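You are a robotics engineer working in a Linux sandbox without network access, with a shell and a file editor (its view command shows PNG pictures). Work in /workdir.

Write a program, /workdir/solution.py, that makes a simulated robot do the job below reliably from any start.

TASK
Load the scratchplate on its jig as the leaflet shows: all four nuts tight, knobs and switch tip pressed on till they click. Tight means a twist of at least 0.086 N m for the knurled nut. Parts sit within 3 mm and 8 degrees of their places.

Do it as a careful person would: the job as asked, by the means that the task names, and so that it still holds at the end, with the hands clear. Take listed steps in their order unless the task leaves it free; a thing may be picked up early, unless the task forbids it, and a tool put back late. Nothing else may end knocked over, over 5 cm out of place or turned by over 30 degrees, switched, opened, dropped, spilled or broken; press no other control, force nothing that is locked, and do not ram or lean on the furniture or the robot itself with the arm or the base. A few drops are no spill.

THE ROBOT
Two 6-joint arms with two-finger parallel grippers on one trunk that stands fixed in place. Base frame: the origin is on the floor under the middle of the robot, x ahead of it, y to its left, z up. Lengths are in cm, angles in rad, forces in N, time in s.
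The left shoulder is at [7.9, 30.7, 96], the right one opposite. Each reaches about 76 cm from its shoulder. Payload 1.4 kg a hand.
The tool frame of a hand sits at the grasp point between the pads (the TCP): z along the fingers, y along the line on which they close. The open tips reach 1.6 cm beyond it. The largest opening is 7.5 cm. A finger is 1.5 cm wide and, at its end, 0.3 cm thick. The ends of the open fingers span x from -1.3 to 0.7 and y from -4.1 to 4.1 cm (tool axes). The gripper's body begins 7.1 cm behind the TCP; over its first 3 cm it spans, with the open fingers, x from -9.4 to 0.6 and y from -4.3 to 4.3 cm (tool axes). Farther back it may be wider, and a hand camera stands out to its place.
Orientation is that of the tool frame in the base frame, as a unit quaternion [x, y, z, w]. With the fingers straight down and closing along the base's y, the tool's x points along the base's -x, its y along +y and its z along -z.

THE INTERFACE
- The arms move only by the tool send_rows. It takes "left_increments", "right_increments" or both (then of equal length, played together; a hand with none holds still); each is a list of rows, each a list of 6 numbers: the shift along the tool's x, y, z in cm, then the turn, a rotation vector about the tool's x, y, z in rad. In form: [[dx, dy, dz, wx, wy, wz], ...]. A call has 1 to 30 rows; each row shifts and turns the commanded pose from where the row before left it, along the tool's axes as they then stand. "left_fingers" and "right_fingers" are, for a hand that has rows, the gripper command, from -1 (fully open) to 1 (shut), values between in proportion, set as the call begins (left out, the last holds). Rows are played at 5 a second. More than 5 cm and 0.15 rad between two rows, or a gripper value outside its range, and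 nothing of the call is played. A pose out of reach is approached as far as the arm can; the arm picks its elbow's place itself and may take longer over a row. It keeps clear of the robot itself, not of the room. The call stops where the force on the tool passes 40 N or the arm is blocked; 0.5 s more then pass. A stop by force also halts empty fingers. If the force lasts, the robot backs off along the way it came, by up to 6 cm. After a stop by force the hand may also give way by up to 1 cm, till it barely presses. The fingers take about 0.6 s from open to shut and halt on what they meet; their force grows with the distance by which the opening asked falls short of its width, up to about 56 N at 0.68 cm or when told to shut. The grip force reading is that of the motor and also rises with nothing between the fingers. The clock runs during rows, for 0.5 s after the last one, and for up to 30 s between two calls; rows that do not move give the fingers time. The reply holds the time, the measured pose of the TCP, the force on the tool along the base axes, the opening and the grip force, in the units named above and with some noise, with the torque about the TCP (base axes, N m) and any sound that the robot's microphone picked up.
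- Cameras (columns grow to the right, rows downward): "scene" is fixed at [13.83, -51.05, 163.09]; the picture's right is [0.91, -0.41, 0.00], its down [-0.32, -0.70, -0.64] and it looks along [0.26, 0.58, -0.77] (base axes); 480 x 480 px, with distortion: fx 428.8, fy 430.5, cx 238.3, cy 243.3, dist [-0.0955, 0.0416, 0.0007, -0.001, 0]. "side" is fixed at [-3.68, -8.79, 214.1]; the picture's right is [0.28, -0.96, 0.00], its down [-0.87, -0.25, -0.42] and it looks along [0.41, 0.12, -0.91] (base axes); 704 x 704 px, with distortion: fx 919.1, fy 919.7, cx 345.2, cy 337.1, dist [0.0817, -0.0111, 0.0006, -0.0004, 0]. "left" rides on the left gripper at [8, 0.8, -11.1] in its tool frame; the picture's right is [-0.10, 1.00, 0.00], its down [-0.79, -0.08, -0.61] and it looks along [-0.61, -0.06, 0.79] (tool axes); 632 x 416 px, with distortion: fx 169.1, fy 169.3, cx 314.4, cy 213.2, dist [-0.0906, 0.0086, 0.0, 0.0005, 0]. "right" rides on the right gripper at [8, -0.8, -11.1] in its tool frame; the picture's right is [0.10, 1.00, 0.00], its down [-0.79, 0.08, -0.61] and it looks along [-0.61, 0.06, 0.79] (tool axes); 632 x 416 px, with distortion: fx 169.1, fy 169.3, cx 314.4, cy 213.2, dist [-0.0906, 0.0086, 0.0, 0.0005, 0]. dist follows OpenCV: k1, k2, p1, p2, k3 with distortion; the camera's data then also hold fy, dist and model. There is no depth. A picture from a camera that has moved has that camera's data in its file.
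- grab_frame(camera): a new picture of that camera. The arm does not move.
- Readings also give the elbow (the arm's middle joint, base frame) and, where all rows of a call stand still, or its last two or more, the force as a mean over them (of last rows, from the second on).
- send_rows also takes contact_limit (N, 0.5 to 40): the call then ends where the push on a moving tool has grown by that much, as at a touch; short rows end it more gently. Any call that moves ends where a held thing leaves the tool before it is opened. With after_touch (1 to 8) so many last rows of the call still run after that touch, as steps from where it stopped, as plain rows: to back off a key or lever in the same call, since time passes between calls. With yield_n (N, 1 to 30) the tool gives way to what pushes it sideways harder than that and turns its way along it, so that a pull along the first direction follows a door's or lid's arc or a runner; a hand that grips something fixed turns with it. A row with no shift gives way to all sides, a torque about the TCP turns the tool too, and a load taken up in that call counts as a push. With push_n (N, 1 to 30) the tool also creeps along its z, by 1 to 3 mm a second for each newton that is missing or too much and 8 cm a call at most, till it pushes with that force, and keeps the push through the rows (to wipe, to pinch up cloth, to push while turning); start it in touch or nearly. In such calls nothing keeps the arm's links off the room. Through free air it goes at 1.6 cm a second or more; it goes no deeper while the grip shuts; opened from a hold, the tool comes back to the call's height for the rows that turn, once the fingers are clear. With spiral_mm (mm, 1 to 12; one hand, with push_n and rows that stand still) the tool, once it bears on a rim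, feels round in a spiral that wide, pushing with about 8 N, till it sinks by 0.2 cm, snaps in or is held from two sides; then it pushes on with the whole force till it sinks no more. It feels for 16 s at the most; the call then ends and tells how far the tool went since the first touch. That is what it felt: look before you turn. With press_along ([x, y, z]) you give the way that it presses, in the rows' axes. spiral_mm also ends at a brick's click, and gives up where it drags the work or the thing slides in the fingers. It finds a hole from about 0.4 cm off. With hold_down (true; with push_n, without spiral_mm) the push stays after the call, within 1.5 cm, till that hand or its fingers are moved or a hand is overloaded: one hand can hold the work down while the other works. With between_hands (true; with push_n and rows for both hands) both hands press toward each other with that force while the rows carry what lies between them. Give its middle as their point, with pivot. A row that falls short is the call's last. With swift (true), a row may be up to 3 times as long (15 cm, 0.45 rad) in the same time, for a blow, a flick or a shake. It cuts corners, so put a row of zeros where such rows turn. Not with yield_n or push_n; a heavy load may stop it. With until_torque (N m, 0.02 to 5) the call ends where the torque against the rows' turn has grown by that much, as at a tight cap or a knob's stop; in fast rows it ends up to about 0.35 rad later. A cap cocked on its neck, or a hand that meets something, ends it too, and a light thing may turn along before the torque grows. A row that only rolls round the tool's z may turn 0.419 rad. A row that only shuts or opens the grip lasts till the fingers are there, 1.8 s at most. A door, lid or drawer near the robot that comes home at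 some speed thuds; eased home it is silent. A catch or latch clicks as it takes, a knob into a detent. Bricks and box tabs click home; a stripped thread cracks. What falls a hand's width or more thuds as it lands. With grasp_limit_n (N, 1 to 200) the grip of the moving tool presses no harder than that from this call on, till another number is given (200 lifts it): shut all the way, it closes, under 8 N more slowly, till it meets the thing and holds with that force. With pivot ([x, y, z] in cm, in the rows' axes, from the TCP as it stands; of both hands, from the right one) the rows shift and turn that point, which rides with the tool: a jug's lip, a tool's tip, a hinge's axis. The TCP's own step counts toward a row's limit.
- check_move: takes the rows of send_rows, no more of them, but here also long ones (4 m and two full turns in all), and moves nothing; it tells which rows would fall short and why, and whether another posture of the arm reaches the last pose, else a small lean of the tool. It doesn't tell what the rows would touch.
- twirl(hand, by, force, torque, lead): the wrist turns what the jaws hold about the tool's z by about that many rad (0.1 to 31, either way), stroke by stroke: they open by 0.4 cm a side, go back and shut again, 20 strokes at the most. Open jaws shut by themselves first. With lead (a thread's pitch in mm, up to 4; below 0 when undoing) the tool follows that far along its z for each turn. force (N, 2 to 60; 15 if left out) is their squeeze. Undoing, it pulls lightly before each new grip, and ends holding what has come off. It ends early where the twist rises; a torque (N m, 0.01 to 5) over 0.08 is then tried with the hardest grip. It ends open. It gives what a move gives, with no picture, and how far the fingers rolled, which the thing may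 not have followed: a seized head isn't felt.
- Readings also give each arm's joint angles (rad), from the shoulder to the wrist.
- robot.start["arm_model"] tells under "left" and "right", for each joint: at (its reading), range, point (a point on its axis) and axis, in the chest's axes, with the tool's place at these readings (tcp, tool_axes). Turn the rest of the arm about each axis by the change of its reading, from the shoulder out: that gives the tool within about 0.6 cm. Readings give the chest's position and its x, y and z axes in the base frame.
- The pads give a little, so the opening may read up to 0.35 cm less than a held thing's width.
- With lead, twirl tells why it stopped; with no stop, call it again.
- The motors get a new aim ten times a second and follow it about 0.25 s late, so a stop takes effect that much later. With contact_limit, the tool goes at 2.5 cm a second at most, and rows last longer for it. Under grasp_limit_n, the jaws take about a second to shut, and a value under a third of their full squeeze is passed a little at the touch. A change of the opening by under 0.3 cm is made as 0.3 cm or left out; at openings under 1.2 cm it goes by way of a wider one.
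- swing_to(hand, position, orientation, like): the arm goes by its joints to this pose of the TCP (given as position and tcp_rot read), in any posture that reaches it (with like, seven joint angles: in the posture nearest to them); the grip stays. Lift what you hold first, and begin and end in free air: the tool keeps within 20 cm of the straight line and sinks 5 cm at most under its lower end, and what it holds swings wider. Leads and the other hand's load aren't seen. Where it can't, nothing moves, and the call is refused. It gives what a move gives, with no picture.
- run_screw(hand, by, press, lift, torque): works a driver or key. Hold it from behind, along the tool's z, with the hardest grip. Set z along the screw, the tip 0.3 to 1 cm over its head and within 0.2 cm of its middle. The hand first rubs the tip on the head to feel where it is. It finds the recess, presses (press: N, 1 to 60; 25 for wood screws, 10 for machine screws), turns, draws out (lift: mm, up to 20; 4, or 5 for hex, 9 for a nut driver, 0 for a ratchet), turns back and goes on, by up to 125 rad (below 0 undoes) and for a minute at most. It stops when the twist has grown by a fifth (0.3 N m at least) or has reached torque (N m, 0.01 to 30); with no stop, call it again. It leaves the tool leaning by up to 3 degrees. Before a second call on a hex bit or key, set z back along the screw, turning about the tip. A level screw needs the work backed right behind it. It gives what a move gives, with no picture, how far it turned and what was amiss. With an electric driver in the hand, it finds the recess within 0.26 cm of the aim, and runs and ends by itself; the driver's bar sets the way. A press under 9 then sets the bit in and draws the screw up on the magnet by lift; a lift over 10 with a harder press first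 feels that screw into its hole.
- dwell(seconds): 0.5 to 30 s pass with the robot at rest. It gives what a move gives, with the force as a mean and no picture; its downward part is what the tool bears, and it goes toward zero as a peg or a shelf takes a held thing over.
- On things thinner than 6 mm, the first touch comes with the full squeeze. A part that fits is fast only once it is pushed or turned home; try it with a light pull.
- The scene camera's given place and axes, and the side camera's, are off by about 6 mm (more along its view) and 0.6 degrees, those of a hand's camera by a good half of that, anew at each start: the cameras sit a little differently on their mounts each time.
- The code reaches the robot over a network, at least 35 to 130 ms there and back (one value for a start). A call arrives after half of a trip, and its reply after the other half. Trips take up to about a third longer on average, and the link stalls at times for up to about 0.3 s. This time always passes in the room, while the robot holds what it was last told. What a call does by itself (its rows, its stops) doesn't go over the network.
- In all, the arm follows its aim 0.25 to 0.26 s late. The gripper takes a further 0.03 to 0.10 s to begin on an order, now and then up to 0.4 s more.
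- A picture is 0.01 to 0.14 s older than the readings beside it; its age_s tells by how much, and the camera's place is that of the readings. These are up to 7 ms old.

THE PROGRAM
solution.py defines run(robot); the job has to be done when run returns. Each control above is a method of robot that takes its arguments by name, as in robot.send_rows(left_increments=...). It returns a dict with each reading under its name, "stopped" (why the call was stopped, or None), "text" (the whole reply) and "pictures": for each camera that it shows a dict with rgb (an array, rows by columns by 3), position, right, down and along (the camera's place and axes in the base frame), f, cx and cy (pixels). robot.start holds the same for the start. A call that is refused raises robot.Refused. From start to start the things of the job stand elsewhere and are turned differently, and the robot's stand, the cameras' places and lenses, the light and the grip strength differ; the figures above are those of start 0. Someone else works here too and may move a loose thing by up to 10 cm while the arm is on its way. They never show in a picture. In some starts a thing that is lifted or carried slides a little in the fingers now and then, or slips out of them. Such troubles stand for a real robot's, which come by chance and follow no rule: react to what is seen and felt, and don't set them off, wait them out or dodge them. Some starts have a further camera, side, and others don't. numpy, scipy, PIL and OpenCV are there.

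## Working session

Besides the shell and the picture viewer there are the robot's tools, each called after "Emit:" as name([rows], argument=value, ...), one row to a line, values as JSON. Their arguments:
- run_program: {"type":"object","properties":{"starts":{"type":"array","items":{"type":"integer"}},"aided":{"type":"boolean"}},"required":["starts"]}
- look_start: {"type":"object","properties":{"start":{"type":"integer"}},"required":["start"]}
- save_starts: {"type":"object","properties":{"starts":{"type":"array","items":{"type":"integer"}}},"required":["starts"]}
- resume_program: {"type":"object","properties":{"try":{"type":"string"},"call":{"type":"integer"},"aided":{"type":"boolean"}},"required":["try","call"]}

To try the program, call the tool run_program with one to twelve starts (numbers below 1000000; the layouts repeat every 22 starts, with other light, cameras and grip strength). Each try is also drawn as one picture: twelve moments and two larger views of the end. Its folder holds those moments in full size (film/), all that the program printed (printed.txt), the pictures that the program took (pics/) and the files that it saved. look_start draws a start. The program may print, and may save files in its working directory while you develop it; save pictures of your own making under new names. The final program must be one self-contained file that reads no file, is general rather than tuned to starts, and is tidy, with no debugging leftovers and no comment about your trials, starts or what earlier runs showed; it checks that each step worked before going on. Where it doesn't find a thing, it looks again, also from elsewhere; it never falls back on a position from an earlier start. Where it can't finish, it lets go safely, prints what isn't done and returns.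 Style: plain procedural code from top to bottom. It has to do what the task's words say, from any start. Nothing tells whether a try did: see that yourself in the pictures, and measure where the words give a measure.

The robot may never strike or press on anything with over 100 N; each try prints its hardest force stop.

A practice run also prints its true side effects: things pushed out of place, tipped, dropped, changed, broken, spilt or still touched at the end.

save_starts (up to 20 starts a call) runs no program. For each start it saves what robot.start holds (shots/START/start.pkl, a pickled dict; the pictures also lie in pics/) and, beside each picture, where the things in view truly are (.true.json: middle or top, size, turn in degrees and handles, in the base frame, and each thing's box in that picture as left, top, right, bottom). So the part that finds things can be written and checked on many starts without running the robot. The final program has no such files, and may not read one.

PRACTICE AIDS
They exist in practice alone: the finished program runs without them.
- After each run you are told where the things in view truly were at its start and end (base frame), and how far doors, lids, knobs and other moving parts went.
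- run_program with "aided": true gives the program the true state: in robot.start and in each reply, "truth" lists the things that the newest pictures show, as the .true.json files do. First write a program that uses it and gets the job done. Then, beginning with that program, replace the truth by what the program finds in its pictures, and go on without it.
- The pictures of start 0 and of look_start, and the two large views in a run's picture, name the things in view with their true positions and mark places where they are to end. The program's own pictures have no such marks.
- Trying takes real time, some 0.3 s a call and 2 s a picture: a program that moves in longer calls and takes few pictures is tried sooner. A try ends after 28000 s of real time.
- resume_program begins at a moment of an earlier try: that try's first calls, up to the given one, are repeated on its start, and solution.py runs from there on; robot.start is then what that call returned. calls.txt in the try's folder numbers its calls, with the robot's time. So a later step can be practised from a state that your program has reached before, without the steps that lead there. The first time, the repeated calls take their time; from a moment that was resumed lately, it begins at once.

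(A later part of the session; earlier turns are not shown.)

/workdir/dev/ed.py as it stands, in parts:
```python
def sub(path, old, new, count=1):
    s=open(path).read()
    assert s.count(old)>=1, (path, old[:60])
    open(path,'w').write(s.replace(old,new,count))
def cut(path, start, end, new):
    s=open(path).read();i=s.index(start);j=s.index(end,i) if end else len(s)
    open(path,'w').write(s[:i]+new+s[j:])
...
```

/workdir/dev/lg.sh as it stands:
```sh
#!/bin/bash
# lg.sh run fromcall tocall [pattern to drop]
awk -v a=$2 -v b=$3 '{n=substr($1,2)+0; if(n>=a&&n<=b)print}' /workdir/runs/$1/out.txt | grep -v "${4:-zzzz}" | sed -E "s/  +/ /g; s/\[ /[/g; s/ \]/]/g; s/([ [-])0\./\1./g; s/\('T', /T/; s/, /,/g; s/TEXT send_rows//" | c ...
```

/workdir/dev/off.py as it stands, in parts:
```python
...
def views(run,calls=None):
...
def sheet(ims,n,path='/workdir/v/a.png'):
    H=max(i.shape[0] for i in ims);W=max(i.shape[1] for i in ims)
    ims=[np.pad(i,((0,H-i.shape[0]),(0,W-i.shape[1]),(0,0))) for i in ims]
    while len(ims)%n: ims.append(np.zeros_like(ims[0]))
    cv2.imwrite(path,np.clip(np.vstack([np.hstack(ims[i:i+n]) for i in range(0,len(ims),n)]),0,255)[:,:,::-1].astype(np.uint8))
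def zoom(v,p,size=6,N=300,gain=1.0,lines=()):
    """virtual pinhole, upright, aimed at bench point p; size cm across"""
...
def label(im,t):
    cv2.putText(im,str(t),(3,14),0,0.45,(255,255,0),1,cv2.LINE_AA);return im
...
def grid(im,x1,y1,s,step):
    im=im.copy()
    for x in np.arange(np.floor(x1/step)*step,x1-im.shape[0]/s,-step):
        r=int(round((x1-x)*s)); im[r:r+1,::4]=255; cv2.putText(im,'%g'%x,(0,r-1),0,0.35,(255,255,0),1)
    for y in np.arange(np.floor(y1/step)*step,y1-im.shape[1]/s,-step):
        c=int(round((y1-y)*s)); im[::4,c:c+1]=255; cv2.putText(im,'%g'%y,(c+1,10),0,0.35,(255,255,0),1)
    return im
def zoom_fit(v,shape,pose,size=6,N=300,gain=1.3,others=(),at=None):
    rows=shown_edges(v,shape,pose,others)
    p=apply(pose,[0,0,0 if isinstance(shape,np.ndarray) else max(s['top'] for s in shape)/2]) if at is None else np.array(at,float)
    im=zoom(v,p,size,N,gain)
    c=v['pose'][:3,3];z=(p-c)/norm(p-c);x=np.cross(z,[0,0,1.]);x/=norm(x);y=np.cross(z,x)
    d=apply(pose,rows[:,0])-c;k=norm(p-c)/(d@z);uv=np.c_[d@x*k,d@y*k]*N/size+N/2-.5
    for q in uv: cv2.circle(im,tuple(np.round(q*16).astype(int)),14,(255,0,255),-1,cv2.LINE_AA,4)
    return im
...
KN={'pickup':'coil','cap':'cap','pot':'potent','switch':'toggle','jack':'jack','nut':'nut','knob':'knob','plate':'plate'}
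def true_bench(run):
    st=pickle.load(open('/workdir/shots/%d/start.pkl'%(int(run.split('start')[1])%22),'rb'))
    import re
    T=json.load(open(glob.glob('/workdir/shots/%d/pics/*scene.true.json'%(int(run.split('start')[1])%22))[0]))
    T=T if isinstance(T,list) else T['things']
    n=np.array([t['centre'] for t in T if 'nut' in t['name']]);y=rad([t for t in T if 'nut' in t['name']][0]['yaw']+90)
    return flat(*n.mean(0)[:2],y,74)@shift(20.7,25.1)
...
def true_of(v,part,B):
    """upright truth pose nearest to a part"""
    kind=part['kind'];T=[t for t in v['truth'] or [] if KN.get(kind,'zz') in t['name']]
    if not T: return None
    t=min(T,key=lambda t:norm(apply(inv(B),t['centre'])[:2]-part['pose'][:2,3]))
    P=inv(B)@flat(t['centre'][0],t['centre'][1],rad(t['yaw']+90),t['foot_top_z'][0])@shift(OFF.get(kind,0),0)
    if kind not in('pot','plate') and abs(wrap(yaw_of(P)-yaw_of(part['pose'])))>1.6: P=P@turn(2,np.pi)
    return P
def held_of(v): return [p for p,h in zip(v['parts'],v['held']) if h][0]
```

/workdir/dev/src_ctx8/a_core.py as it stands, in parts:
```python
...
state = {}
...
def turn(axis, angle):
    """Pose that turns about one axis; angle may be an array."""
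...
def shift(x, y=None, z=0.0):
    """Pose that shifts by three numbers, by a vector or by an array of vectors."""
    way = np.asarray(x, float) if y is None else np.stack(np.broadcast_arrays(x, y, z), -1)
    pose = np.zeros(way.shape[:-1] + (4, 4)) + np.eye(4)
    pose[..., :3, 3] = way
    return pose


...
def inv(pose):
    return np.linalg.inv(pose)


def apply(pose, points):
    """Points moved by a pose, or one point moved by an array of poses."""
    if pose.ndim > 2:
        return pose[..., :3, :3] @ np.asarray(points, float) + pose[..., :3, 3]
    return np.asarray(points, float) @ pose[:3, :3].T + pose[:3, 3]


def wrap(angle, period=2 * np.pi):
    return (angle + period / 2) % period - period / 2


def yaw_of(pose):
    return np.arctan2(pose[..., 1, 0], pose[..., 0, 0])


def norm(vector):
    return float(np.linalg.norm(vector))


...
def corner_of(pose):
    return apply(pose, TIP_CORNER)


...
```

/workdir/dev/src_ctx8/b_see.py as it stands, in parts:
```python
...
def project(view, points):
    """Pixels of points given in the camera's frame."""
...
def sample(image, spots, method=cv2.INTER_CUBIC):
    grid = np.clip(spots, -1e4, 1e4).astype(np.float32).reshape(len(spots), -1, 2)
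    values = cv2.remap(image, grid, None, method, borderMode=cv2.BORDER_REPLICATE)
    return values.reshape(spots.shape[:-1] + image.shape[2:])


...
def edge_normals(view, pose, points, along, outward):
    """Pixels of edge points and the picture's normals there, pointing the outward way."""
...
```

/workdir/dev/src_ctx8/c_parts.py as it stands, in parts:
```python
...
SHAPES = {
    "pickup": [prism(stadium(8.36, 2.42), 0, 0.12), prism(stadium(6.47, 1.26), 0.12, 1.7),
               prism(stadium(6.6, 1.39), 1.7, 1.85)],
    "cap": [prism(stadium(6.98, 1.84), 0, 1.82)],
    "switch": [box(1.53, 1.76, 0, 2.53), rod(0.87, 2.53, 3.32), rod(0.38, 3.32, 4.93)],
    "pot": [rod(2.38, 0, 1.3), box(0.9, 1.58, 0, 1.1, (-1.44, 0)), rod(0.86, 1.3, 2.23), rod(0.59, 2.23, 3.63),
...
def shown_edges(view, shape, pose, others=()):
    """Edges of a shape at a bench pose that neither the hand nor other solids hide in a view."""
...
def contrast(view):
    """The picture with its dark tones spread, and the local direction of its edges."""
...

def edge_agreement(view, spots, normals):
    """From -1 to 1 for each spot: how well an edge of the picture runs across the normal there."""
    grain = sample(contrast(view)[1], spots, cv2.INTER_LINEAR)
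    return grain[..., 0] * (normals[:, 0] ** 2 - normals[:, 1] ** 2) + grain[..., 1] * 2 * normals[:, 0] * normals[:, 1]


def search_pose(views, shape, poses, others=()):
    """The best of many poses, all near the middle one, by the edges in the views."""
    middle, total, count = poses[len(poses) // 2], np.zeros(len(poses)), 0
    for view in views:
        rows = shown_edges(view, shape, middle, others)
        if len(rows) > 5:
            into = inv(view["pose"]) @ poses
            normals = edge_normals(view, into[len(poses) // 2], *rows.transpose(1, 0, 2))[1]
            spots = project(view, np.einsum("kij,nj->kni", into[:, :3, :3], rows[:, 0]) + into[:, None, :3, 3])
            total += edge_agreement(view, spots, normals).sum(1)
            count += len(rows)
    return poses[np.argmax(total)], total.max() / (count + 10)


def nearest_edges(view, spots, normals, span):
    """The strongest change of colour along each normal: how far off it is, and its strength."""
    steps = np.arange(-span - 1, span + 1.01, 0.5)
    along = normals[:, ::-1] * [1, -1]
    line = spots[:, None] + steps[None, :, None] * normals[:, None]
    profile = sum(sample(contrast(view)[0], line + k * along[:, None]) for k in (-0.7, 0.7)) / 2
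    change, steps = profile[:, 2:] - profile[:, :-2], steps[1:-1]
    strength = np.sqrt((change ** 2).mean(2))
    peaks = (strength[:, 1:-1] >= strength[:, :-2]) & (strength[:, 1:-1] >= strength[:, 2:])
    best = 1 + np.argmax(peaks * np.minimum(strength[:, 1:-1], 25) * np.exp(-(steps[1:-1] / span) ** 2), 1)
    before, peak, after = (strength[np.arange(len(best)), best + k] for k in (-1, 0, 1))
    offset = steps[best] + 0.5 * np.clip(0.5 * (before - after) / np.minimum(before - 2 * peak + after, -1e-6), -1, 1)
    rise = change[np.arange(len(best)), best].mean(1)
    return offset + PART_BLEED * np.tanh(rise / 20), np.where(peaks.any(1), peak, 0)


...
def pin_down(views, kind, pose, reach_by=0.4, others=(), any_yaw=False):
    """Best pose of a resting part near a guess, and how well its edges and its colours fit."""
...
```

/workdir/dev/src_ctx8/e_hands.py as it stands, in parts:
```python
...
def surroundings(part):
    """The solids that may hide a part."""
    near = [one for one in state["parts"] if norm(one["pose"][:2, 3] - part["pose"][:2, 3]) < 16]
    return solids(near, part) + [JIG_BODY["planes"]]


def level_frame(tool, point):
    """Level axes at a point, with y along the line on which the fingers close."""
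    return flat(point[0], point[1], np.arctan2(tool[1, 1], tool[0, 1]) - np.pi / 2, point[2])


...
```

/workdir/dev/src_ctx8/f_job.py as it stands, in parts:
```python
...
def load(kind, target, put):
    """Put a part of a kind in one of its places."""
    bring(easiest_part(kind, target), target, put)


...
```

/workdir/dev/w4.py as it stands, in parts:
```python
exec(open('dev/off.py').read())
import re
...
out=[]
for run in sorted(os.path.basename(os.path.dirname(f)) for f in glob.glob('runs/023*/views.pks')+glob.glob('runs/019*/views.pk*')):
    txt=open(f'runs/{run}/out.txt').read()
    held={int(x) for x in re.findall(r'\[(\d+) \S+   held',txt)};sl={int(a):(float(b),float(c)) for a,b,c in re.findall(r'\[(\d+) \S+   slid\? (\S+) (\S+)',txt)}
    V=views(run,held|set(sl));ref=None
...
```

```bash
cd /workdir; cat > /tmp/e1.py <<'E'
exec(open('/workdir/dev/ed.py').read())
cut(C,'def search_pose(','def nearest_edges(','''def edge_scores(views, shape, poses, others=()):
    """How well the edges in the views fit each of many poses, all near the middle one."""
    middle, total, count = poses[len(poses) // 2], np.zeros(len(poses)), 0
    for view in views:
        rows = shown_edges(view, shape, middle, others)
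        if len(rows) > 5:
            normals = edge_normals(view, inv(view["pose"]) @ middle, *rows.transpose(1, 0, 2))[1]
            total += edge_agreement(view, spots_at(view, poses, rows[:, 0]), normals).sum(1)
            count += len(rows)
    return total / (count + 10)


def search_pose(views, shape, poses, others=()):
    scores = edge_scores(views, shape, poses, others)
    return poses[np.argmax(scores)], float(scores.max())


''')
sub(C,'def edge_agreement(','''def spots_at(view, poses, points):
    """Pixels of a thing's points for each of its poses."""
    into = inv(view["pose"]) @ poses
    return project(view, np.einsum("kij,nj->kni", into[:, :3, :3], points) + into[:, None, :3, 3])


def edge_agreement(''')
E
python3 /tmp/e1.py; cat dev/ed.py; cat > dev/w5.py <<'E'
exec(open('dev/off.py').read())
import re
AROUND = 1.2*np.array([(0, 0), (1, 0), (-1, 0), (0, 1), (0, -1)])
def grain_round(view,poses,points): return sample(contrast(view)[1], spots_at(view,poses,points)[:,:,None]+AROUND, cv2.INTER_LINEAR)
out=[]
x, z = (grid.ravel() for grid in np.meshgrid(np.linspace(-0.3, 0.2, 6), np.linspace(-0.3, 0.2, 6)))
for run in sorted(os.path.basename(os.path.dirname(f)) for f in glob.glob('runs/023*/views.pks')):
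    txt=open(f'runs/{run}/out.txt').read();B=true_bench(run)
    held={int(x) for x in re.findall(r'\[(\d+) \S+   held',txt)};sl={int(a):(float(b),float(c)) for a,b,c in re.findall(r'\[(\d+) \S+   slid\? (\S+) (\S+)',txt)}
    V=views(run,held|set(sl));ref=None
    for v in V:
        if v['call'] in held: ref=v;first=True
        elif ref is not None and any(v['held']):
            p=held_of(v);state['parts']=v['parts']
            if p['kind'] in('plate',): continue
            if first:
                grip=p['grip'];P0=ref['tool']@grip;pts=shown_edges(ref,SHAPES[p['kind']],P0)[:,0];marks=grain_round(ref,P0[None],pts)[0];first=False
            pose=v['tool']@grip;frame=level_frame(v['tool'],apply(v['tool'],(0,0,1)));oth=surroundings(p)
            R=[]
            for forth in (-1.2,-0.6,0,0.6,1.2):
              for up in (-1.2,-0.6,0,0.6):
                for pitch in (-0.3,-0.15,-0.07,0,0.07,0.15,0.3):
                    poses=frame@shift(forth+x,0,up+z)@turn(1,pitch)@inv(frame)@pose
                    R.append(np.c_[forth+x,up+z,pitch+0*x,edge_scores([v],SHAPES[p['kind']],poses,oth),(grain_round(v,poses,pts)*marks).sum((1,2,3))/(marks**2).sum()])
            T=true_of(v,p,B);t=min([t for t in v['truth'] if KN[p['kind']] in t['name']] or [None],key=lambda t:t and norm(apply(inv(B),t['centre'])[:2]-pose[:2,3]))
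            out.append((run,v['call'],p['kind'],np.vstack(R),None if T is None else (inv(frame)@T)[:3,3]-(inv(frame)@pose)[:3,3],t and t['tilt']))
            for key in('tones','grain','solids'): v.pop(key,None)
pickle.dump(out,open('dev/w5.pkl','wb'))
E
time python3 dev/w5.py; cat > dev/w6.py <<'E'
import pickle,numpy as np
np.set_printoptions(precision=2,suppress=True)
O=pickle.load(open('dev/w5.pkl','rb'))
for run,c,kind,R,T,tilt in O:
    s=R[:,3]+R[:,4]-0.12*abs(R[:,0])-0.04*abs(R[:,1])-0.2*abs(R[:,2])
    z=np.argmin(abs(R[:,:3]).sum(1));k=np.argmax(s)
    if s[k]-s[z]>0.08 or (T is not None and norm(T)<3 and(abs(T[2])>0.2 or tilt>2) if (norm:=np.linalg.norm) else 0): print(run[-2:],c,kind,'zero',R[z,3:],'best',R[k],'gain %.2f'%(s[k]-s[z]),'T',T,tilt)
E
python3 dev/w6.py
```

```text
def sub(path, old, new, count=1):
    s=open(path).read()
    assert s.count(old)>=1, (path, old[:60])
    open(path,'w').write(s.replace(old,new,count))
def cut(path, start, end, new):
    s=open(path).read();i=s.index(start);j=s.index(end,i) if end else len(s)
    open(path,'w').write(s[:i]+new+s[j:])
A,B,C,D,E,F,G,H=['/workdir/src/'+n+'.py' for n in 'a_core b_see c_parts d_plan e_hands f_job g_fasten h_run'.split()]
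44 254 jack zero [0.28 0.51] best [ 0.2  -0.1   0.    0.29  0.54] gain 0.01 T [ 0.66 -0.08 -0.89] 17
44 256 jack zero [0.32 0.29] best [ 0.    0.1  -0.07  0.36  0.31] gain 0.04 T [ 0.46 -0.03 -0.75] 10
44 290 switch zero [0.31 0.14] best [ 0.   -0.2   0.07  0.42  0.3 ] gain 0.25 T [-0.25  0.04 -0.19] 1
44 524 nut zero [0.44 0.58] best [0.   0.1  0.07 0.5  0.66] gain 0.12 T [-0.13  0.13  0.09] 0
48 246 pot zero [0.39 0.74] best [0.   0.   0.   0.39 0.74] gain 0.00 T [-0.29 -0.07 -0.05] 3
48 281 pot zero [0.39 0.81] best [ 0.2  -0.1   0.    0.43  0.81] gain 0.01 T [-0.36  0.01 -0.02] 3
48 293 pot zero [0.4  0.82] best [0.   0.   0.   0.4  0.82] gain 0.00 T [-0.33 -0.01 -0.09] 3
48 306 pot zero [0.4  0.81] best [0.   0.   0.   0.4  0.81] gain 0.00 T [-0.32 -0.05 -0.09] 3
48 311 pot zero [0.36 0.81] best [0.   0.   0.   0.36 0.81] gain 0.00 T [-0.33 -0.06 -0.06] 4
48 655 nut zero [0.45 0.87] best [0.   0.   0.   0.45 0.87] gain 0.00 T [-0.05  0.05  0.02] 3
49 51 pickup zero [0.62 0.85] best [ 0.   -0.1   0.    0.61  0.88] gain 0.02 T [-0.05  0.03 -0.21] 1
52 196 pot zero [0.39 0.75] best [0.   0.   0.   0.39 0.75] gain 0.00 T [-0.26 -0.08  0.02] 3
52 223 pot zero [0.35 0.63] best [0.   0.   0.   0.35 0.63] gain 0.00 T [-0.   -0.04 -0.7 ] 13
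52 234 pot zero [0.31 0.58] best [-0.1   0.1   0.    0.31  0.59] gain 0.00 T [-0.03 -0.05 -0.58] 12
52 246 pot zero [0.28 0.52] best [-0.4   0.4   0.    0.32  0.57] gain 0.02 T [ 0.01 -0.1  -0.57] 13
52 257 pot zero [0.26 0.57] best [-0.1   0.1   0.    0.27  0.58] gain 0.00 T [-0.02 -0.14 -0.59] 12
52 265 pot zero [0.28 0.44] best [-0.1   0.1   0.    0.29  0.44] gain 0.00 T [-0.38 -0.05 -0.41] 4
52 298 pot zero [0.26 0.58] best [-0.1  -0.1  -0.07  0.29  0.68] gain 0.09 T [-0.06 -0.12 -0.06] 0
52 300 pot zero [0.21 0.58] best [0.   0.   0.   0.21 0.58] gain 0.00 T [ 0.56 -0.12 -0.54] 20
57 112 pickup zero [0.52 0.72] best [ 0.   -0.2   0.    0.64  0.82] gain 0.21 T [-0.63  0.02 -0.15] 0
57 120 pickup zero [0.44 0.64] best [-0.1  -0.1   0.    0.5   0.69] gain 0.09 T [-0.66 -0.09 -0.12] 1
57 194 pickup zero [0.33 0.59] best [ 0.   -0.5   0.    0.65  0.85] gain 0.57 T [-0.16 -0.06 -0.56] 1
57 197 pickup zero [0.29 0.49] best [ 0.   -0.5   0.    0.52  0.75] gain 0.47 T [-0.27 -0.08 -0.51] 1
57 323 cap zero [0.27 0.49] best [ 0.1  -0.1   0.07  0.33  0.62] gain 0.17 T [-0.43 -0.01 -0.28] 1
57 325 cap zero [0.35 0.73] best [-0.4  -0.2  -0.07  0.6   0.87] gain 0.32 T [-0.37 -0.11 -1.03] 15
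62 50 pickup zero [0.63 0.77] best [ 0.   -0.2   0.    0.65  0.86] gain 0.11 T [-0.05 -0.02 -0.32] 2
62 58 pickup zero [0.65 0.87] best [ 0.   -0.2   0.    0.67  0.96] gain 0.11 T [-0.12  0.   -0.2 ] 0
62 70 pickup zero [0.66 0.87] best [ 0.   -0.2   0.    0.68  0.97] gain 0.11 T [-0.1   0.03 -0.24] 0
62 80 pickup zero [0.61 0.85] best [-0.2   0.    0.07  0.68  0.94] gain 0.12 T [-0.19  0.04 -0.41] 3
62 92 pickup zero [0.62 0.82] best [ 0.   -0.2   0.    0.64  0.92] gain 0.11 T [-0.1   0.03 -0.2 ] 1
62 104 pickup zero [0.65 0.87] best [-0.1   0.    0.    0.66  0.93] gain 0.06 T [-0.14  0.02 -0.21] 1
62 119 pickup zero [0.62 0.9 ] best [-0.2   0.1   0.07  0.67  0.94] gain 0.05 T [-0.12 -0.03 -0.33] 3
62 129 pickup zero [0.45 0.72] best [-0.1   0.    0.07  0.48  0.76] gain 0.05 T [-0.13 -0.03 -0.35] 3
62 290 pot zero [0.34 0.72] best [0.   0.   0.   0.34 0.72] gain 0.00 T [-0.3   0.01 -0.05] 3
62 300 pot zero [0.34 0.73] best [0.   0.   0.   0.34 0.73] gain 0.00 T [-0.3  0.   0. ] 3
62 308 pot zero [0.32 0.78] best [0.   0.   0.   0.32 0.78] gain 0.00 T [-0.34 -0.1   0.02] 3
62 338 pot zero [0.27 0.48] best [-0.4   0.2   0.    0.32  0.52] gain 0.03 T [-0.06 -0.01 -0.74] 13
62 356 pot zero [0.29 0.46] best [-0.1   0.    0.    0.28  0.52] gain 0.03 T [-0.02 -0.05 -0.72] 11
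62 368 pot zero [0.28 0.44] best [-0.4   0.5   0.    0.3   0.51] gain 0.03 T [ 0.09 -0.05 -0.85] 22
62 379 pot zero [0.25 0.43] best [-0.4   0.5   0.    0.31  0.47] gain 0.03 T [ 0.03 -0.1  -0.83] 19
62 391 pot zero [0.21 0.28] best [-0.1   0.1   0.07  0.22  0.35] gain 0.05 T [-0.33 -0.02 -0.62] 3
64 250 pickup zero [0.62 1.07] best [0.   0.   0.   0.62 1.07] gain 0.00 T [ 0.07 -0.04 -0.5 ] 5
64 397 jack zero [0.44 0.62] best [0.3  0.   0.07 0.51 0.68] gain 0.09 T [-0.32  0.04  0.04] 1
64 665 nut zero [0.4  0.52] best [0.2  0.   0.15 0.46 0.62] gain 0.11 T [-0.12  0.11  0.  ] 0
64 734 nut zero [0.29 0.5 ] best [-0.1  -0.3  -0.15  0.43  0.56] gain 0.15 T [-0.13  0.05  0.04] 0
64 737 nut zero [0.24 0.87] best [0.   0.   0.   0.24 0.87] gain 0.00 T [-0.16  0.01 -0.06] 4
real	1m6.630s
user	1m6.005s
sys	0m0.720s
```

```bash
cd /workdir; W=160 dev/lg.sh 023_start44 225 283 "align" | head -24; cat > dev/w7.py <<'E'
exec(open('dev/off.py').read())
ims=[]
for run,cs in (('023_start44',(229,232,234,249,252,254,256)),('023_start64',(732,734,737)),('023_start44',(288,290))):
  for v in views(run,cs):
    state['parts']=v['parts']
    p=held_of(v) if any(v['held']) else [q for q in v['parts'] if q['kind']=='jack'][0]
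    ims.append(label(zoom_fit(v,SHAPES[p['kind']],p['pose'],6,240,1.5),v['call']))
sheet(ims,6)
E
python3 dev/w7.py
```

```text
[225 423s] sits? .206 .175 [-.04 -.08 .45 . . .] T[-5.2,-4.8],-91.0,0,[2.1,5.8])
[225 423s] CK pot
[225 423s] plan jack left True -.12
[227 431s] pick jack left [-1.742 .3 .]
[228 431s] fit .594 .447 [.016 .047 -. -. . .004] (42,43)
[230 436s] lag [-.039 .035 -.04 .001 -.001 .001] width 1.79 1.85 43.9 T[-11.6,-20.1],171.0,0,[.0,3.1])
[231 436s] held .439 [-.003 .007 .112 .003 . .011] (40,40)
[233 442s] slid? .438 .479 [.15 -. -.525 -. -.3 .] [-3.536 -9.536 4.041] T[-3.6,-9.6],-89.0,1,[4.0,7.1])
[237 448s] peck [. .] .0 [-.007 -.019 -.097]
[238 451s] peck [.043 .088] .009 [-.014 .085 -.434]
[240 455s] down [-.035 -.028 .012 .002 -.004 .009] (205,210) T[-3.7,-9.5],-89.0,0,[1.4,4.5])
[245 461s] sits? .455 .6 [.08 -.08 .45 . .3 .] T[-3.7,-9.5],-89.0,0,[1.4,4.5])
[245 461s] plan jack left True -.12
[246 464s] pick jack left [-. .6 .]
[247 464s] fit .412 .373 [.659 -.037 .204 .016 . -.051] (220,222)
[247 464s] plan jack left True -.12
[248 466s] pick jack left [-.054 .6 -.]
[249 466s] fit .375 .368 [.053 -.084 .016 -.014 . .044] (220,226)
[251 471s] lag [-.022 .093 .043 -.011 .005 -.] width 1.76 1.85 43.2 T[-3.7,-9.5],-91.0,1,[1.4,4.5])
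[252 471s] held .271 [-.383 .007 .263 -.011 .006 -.004] (180,188)
[254 475s] slid? .274 .415 [.225 . -1.5 . -.15 -.] [-3.655 -9.514 3.886] T[-3.0,-9.6],-90.0,17,[3.0,6.7])
[256 481s] slid? .202 .389 [-.45 . .75 -. -.15 -.] [-17.94 -4.855 .959] T[-18.3,-4.9],-90.0,10,[1.4,4.9])
[260 489s] plan jack left True -.12
[261 492s] pick jack left [-.008 .3 -.]
```

View /workdir/v/a.png

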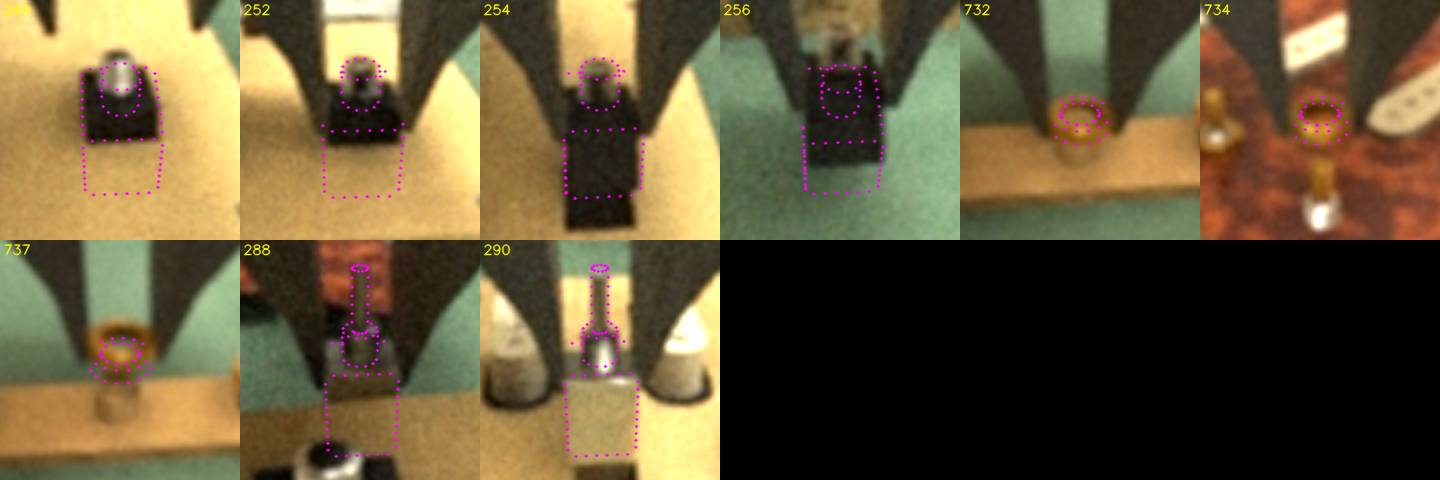

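```bash
cd /workdir; cat > dev/w8.py <<'E'
exec(open('dev/off.py').read())
import re
ims=[]
for run in ('023_start44','023_start48','023_start52','023_start62','023_start64'):
  txt=open(f'runs/{run}/out.txt').read();B=true_bench(run)
  cs=[int(c)+1 for c in re.findall(r'\[(\d+) \S+ pick pot',txt)][:2]
  for v in views(run,cs):
    state['parts']=v['parts']
    p=min([q for q in v['parts'] if q['kind']=='pot'],key=lambda q:norm(q['pose'][:2,3]-corner_of(v['tool'])[:2]))
    f,e,c=pin_down([v],'pot',p['pose'],0.7,surroundings(p));T=true_of(v,p,B)
    print(run,v['call'],'survey',wrap(yaw_of(p['pose'])-yaw_of(T)).round(2),'close',wrap(yaw_of(f)-yaw_of(T)).round(2),round(e,2),(inv(T)@f)[:2,3])
    P=shift(f[:3,3])@turn(2,yaw_of(T))
    ims+=[label(zoom(v,apply(P,(0,0,1.4)),5.5,290,1.4),v['call']),zoom_fit(v,SHAPES['pot'],P,5.5,290,1.4,at=apply(P,(0,0,1.4)))]
sheet(ims[:18],6)
E
python3 dev/w8.py
```

```text
023_start44 184 survey 0.0 close 0.02 0.39 [ 0.08  -0.134]
023_start44 203 survey 0.11 close 0.03 0.36 [-0.029  0.079]
023_start48 190 survey -0.01 close -0.01 0.36 [ 0.167 -0.033]
023_start48 262 survey 0.02 close 0.01 0.38 [0.192 0.036]
023_start52 177 survey -0.01 close 0.0 0.3 [ 0.136 -0.066]
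023_start52 218 survey -0.03 close 0.1 0.24 [0.323 0.166]
023_start62 256 survey 0.03 close 0.02 0.29 [ 0.15 -0.06]
023_start62 314 survey 0.04 close 0.0 0.3 [0.186 0.006]
023_start64 336 survey -0.01 close -0.0 0.27 [ 0.24  -0.076]
023_start64 371 survey 0.01 close -0.0 0.28 [ 0.113 -0.093]
```

View /workdir/v/a.png

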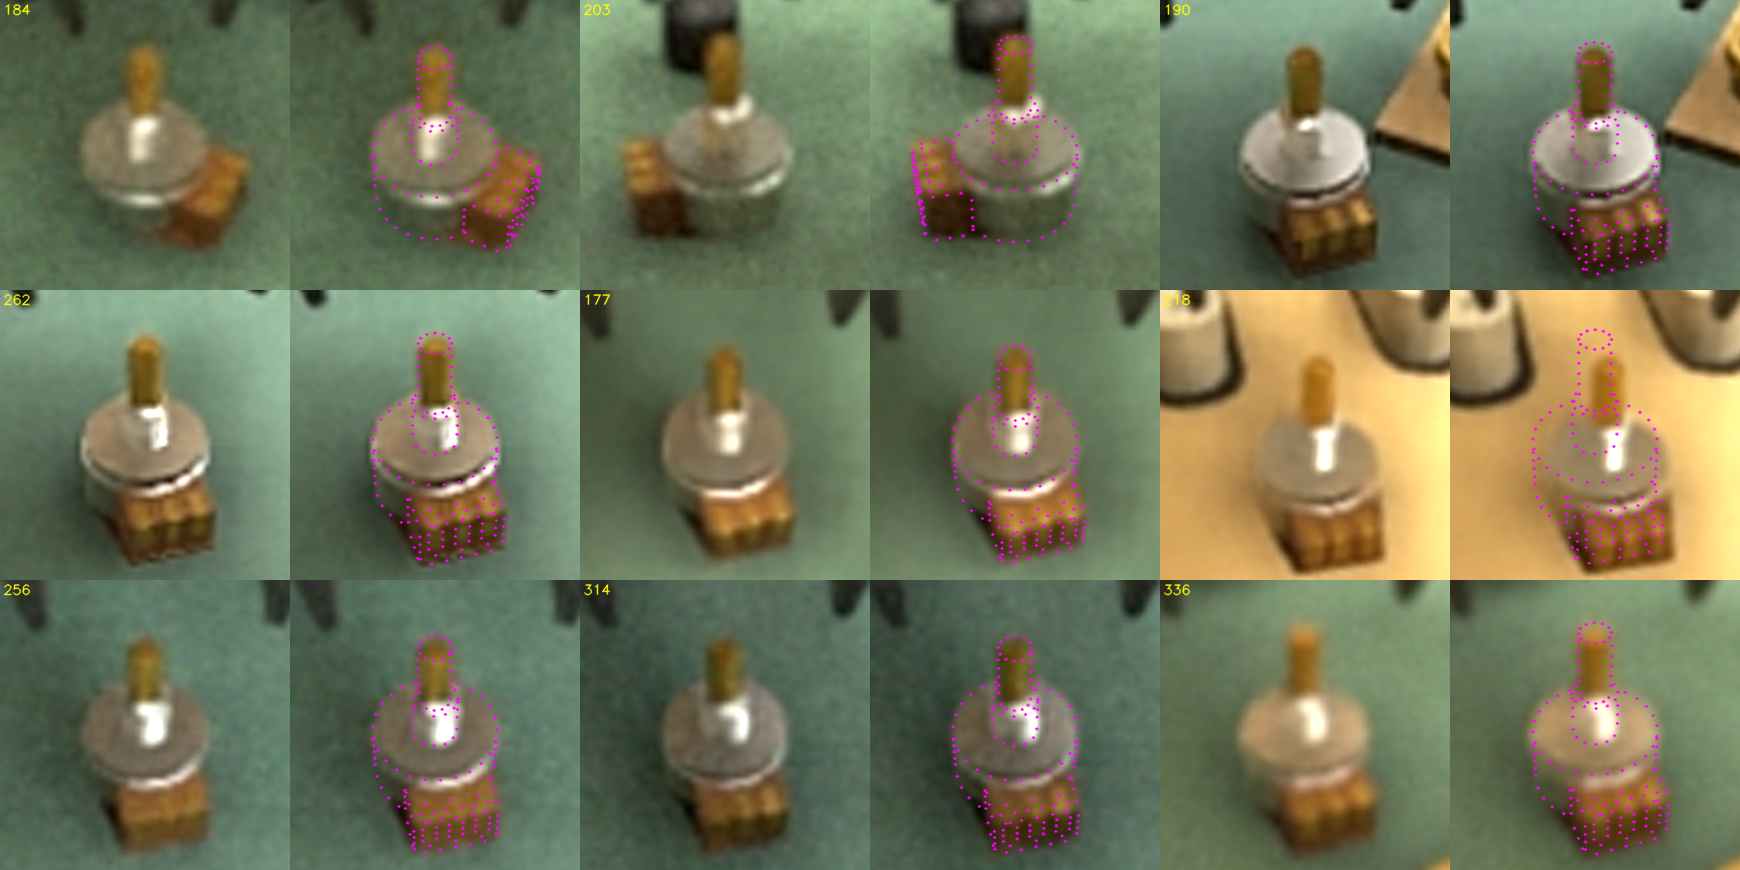

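```bash
cd /workdir; W=140 dev/lg.sh 023_start52 291 316 "align" | head -16; W=140 dev/lg.sh 023_start49 93 112 | head; cat > dev/w9.py <<'E'
exec(open('dev/off.py').read())
import re
ims=[]
def add(run,c,kind,at=None,size=5.5):
  for v in views(run,[c]):
    state['parts']=v['parts']
    p=min([q for q in v['parts'] if q['kind']==kind],key=lambda q:norm(q['pose'][:2,3]-corner_of(v['tool'])[:2]))
    ims.append(label(zoom_fit(v,SHAPES[kind],p['pose'],size,290,1.6) if at is None else zoom(v,apply(p['pose'],at),size,290,2.2),c))
add('023_start52',293,'pot');add('023_start52',296,'pot');add('023_start52',298,'pot')
for run in ('023_start44','023_start48'):
  txt=open(f'runs/{run}/out.txt').read()
  for c in re.findall(r'\[(\d+) \S+ pick knob',txt)[:2]:
    add(run,int(c)+1,'knob',(0,0,0.9),3.5);add(run,int(c)+1,'knob',None,3.5)
add('023_start49',161,'pickup',(0,0,0.9),10)
add('023_start49',162,'pickup',(0,0,0.9),10)
sheet(ims,6)
E
python3 dev/w9.py
```

```text
[291 496s] sits? .291 .321 [-.08 .04 .45 . -.237 .] T[-5.3,.0],-90.0,0,[2.1,5.8])
[291 496s] CK pot
[291 496s] plan pot left True -.807
[292 500s] pick pot left [.297 -.2 .]
[293 500s] fit .394 .662 [.018 .008 -. . -. .285] (56,56)
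[295 505s] lag [.133 .045 -.17 -.001 -.009 -.001] width .78 .86 42.4 T[-26.1,4.0],5.0,0,[.0,3.7])
[296 505s] held .427 [-.081 .056 .179 .01 -.007 -.045] (132,135)
[298 510s] slid? .267 .424 [-.9 . -.9 -. -.3 -.] [-4.732 -4.827 3.764] T[-5.2,-4.7],-106.0,0,[3.7,7.4])
[300 515s] slid? .151 .275 [.675 -. .3 -. .15 .] [-17.086 -6.979 .601] T[-16.7,-7.7],-59.0,20,[.7,5.4])
[304 523s] plan pot left True -.04
[305 527s] pick pot left [.644 .2 .]
[306 527s] fit .305 .477 [.027 .566 -. . -. -.232] (89,90)
[306 527s] plan pot left True -.04
[307 530s] pick pot left [.412 .2 .]
[308 530s] fit .304 .429 [-.002 .031 -. -. -. .] (81,81)
[310 535s] lag [.025 -.019 .006 .002 .002 .002] width 2.25 2.38 42.1 T[-17.5,-7.1],-55.0,1,[.0,3.7])
[93 155s] sits? .577 .498 [-.08 . .45 . . .] T[2.5,2.0],-90.0,0,[2.2,4.1])
[93 155s] CK pickup
[93 155s] plan pickup left True -1.571
[96 166s] pick pickup left [1.91 .5 .]
[97 166s] fit .65 .547 [.043 .037 -. -. -. -.003] (91,91)
[99 170s] lag [.065 .078 .011 -. .001 -.002] width 1.39 1.39 27.8 T[-15.6,11.4],-161.0,0,[.0,1.9])
[100 170s] held .51 [-.088 -.007 .025 .007 .002 .002] (87,88)
[101 170s]  heard: thud | stopped in row 24 (left hand): the held thing left the tool; the commanded pose is now the measured one
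[101 176s] DROPPED pickup [-21.052 4.734 11.577] T[-23.4,1.4],-39.0,106,[-.5,2.4])
```

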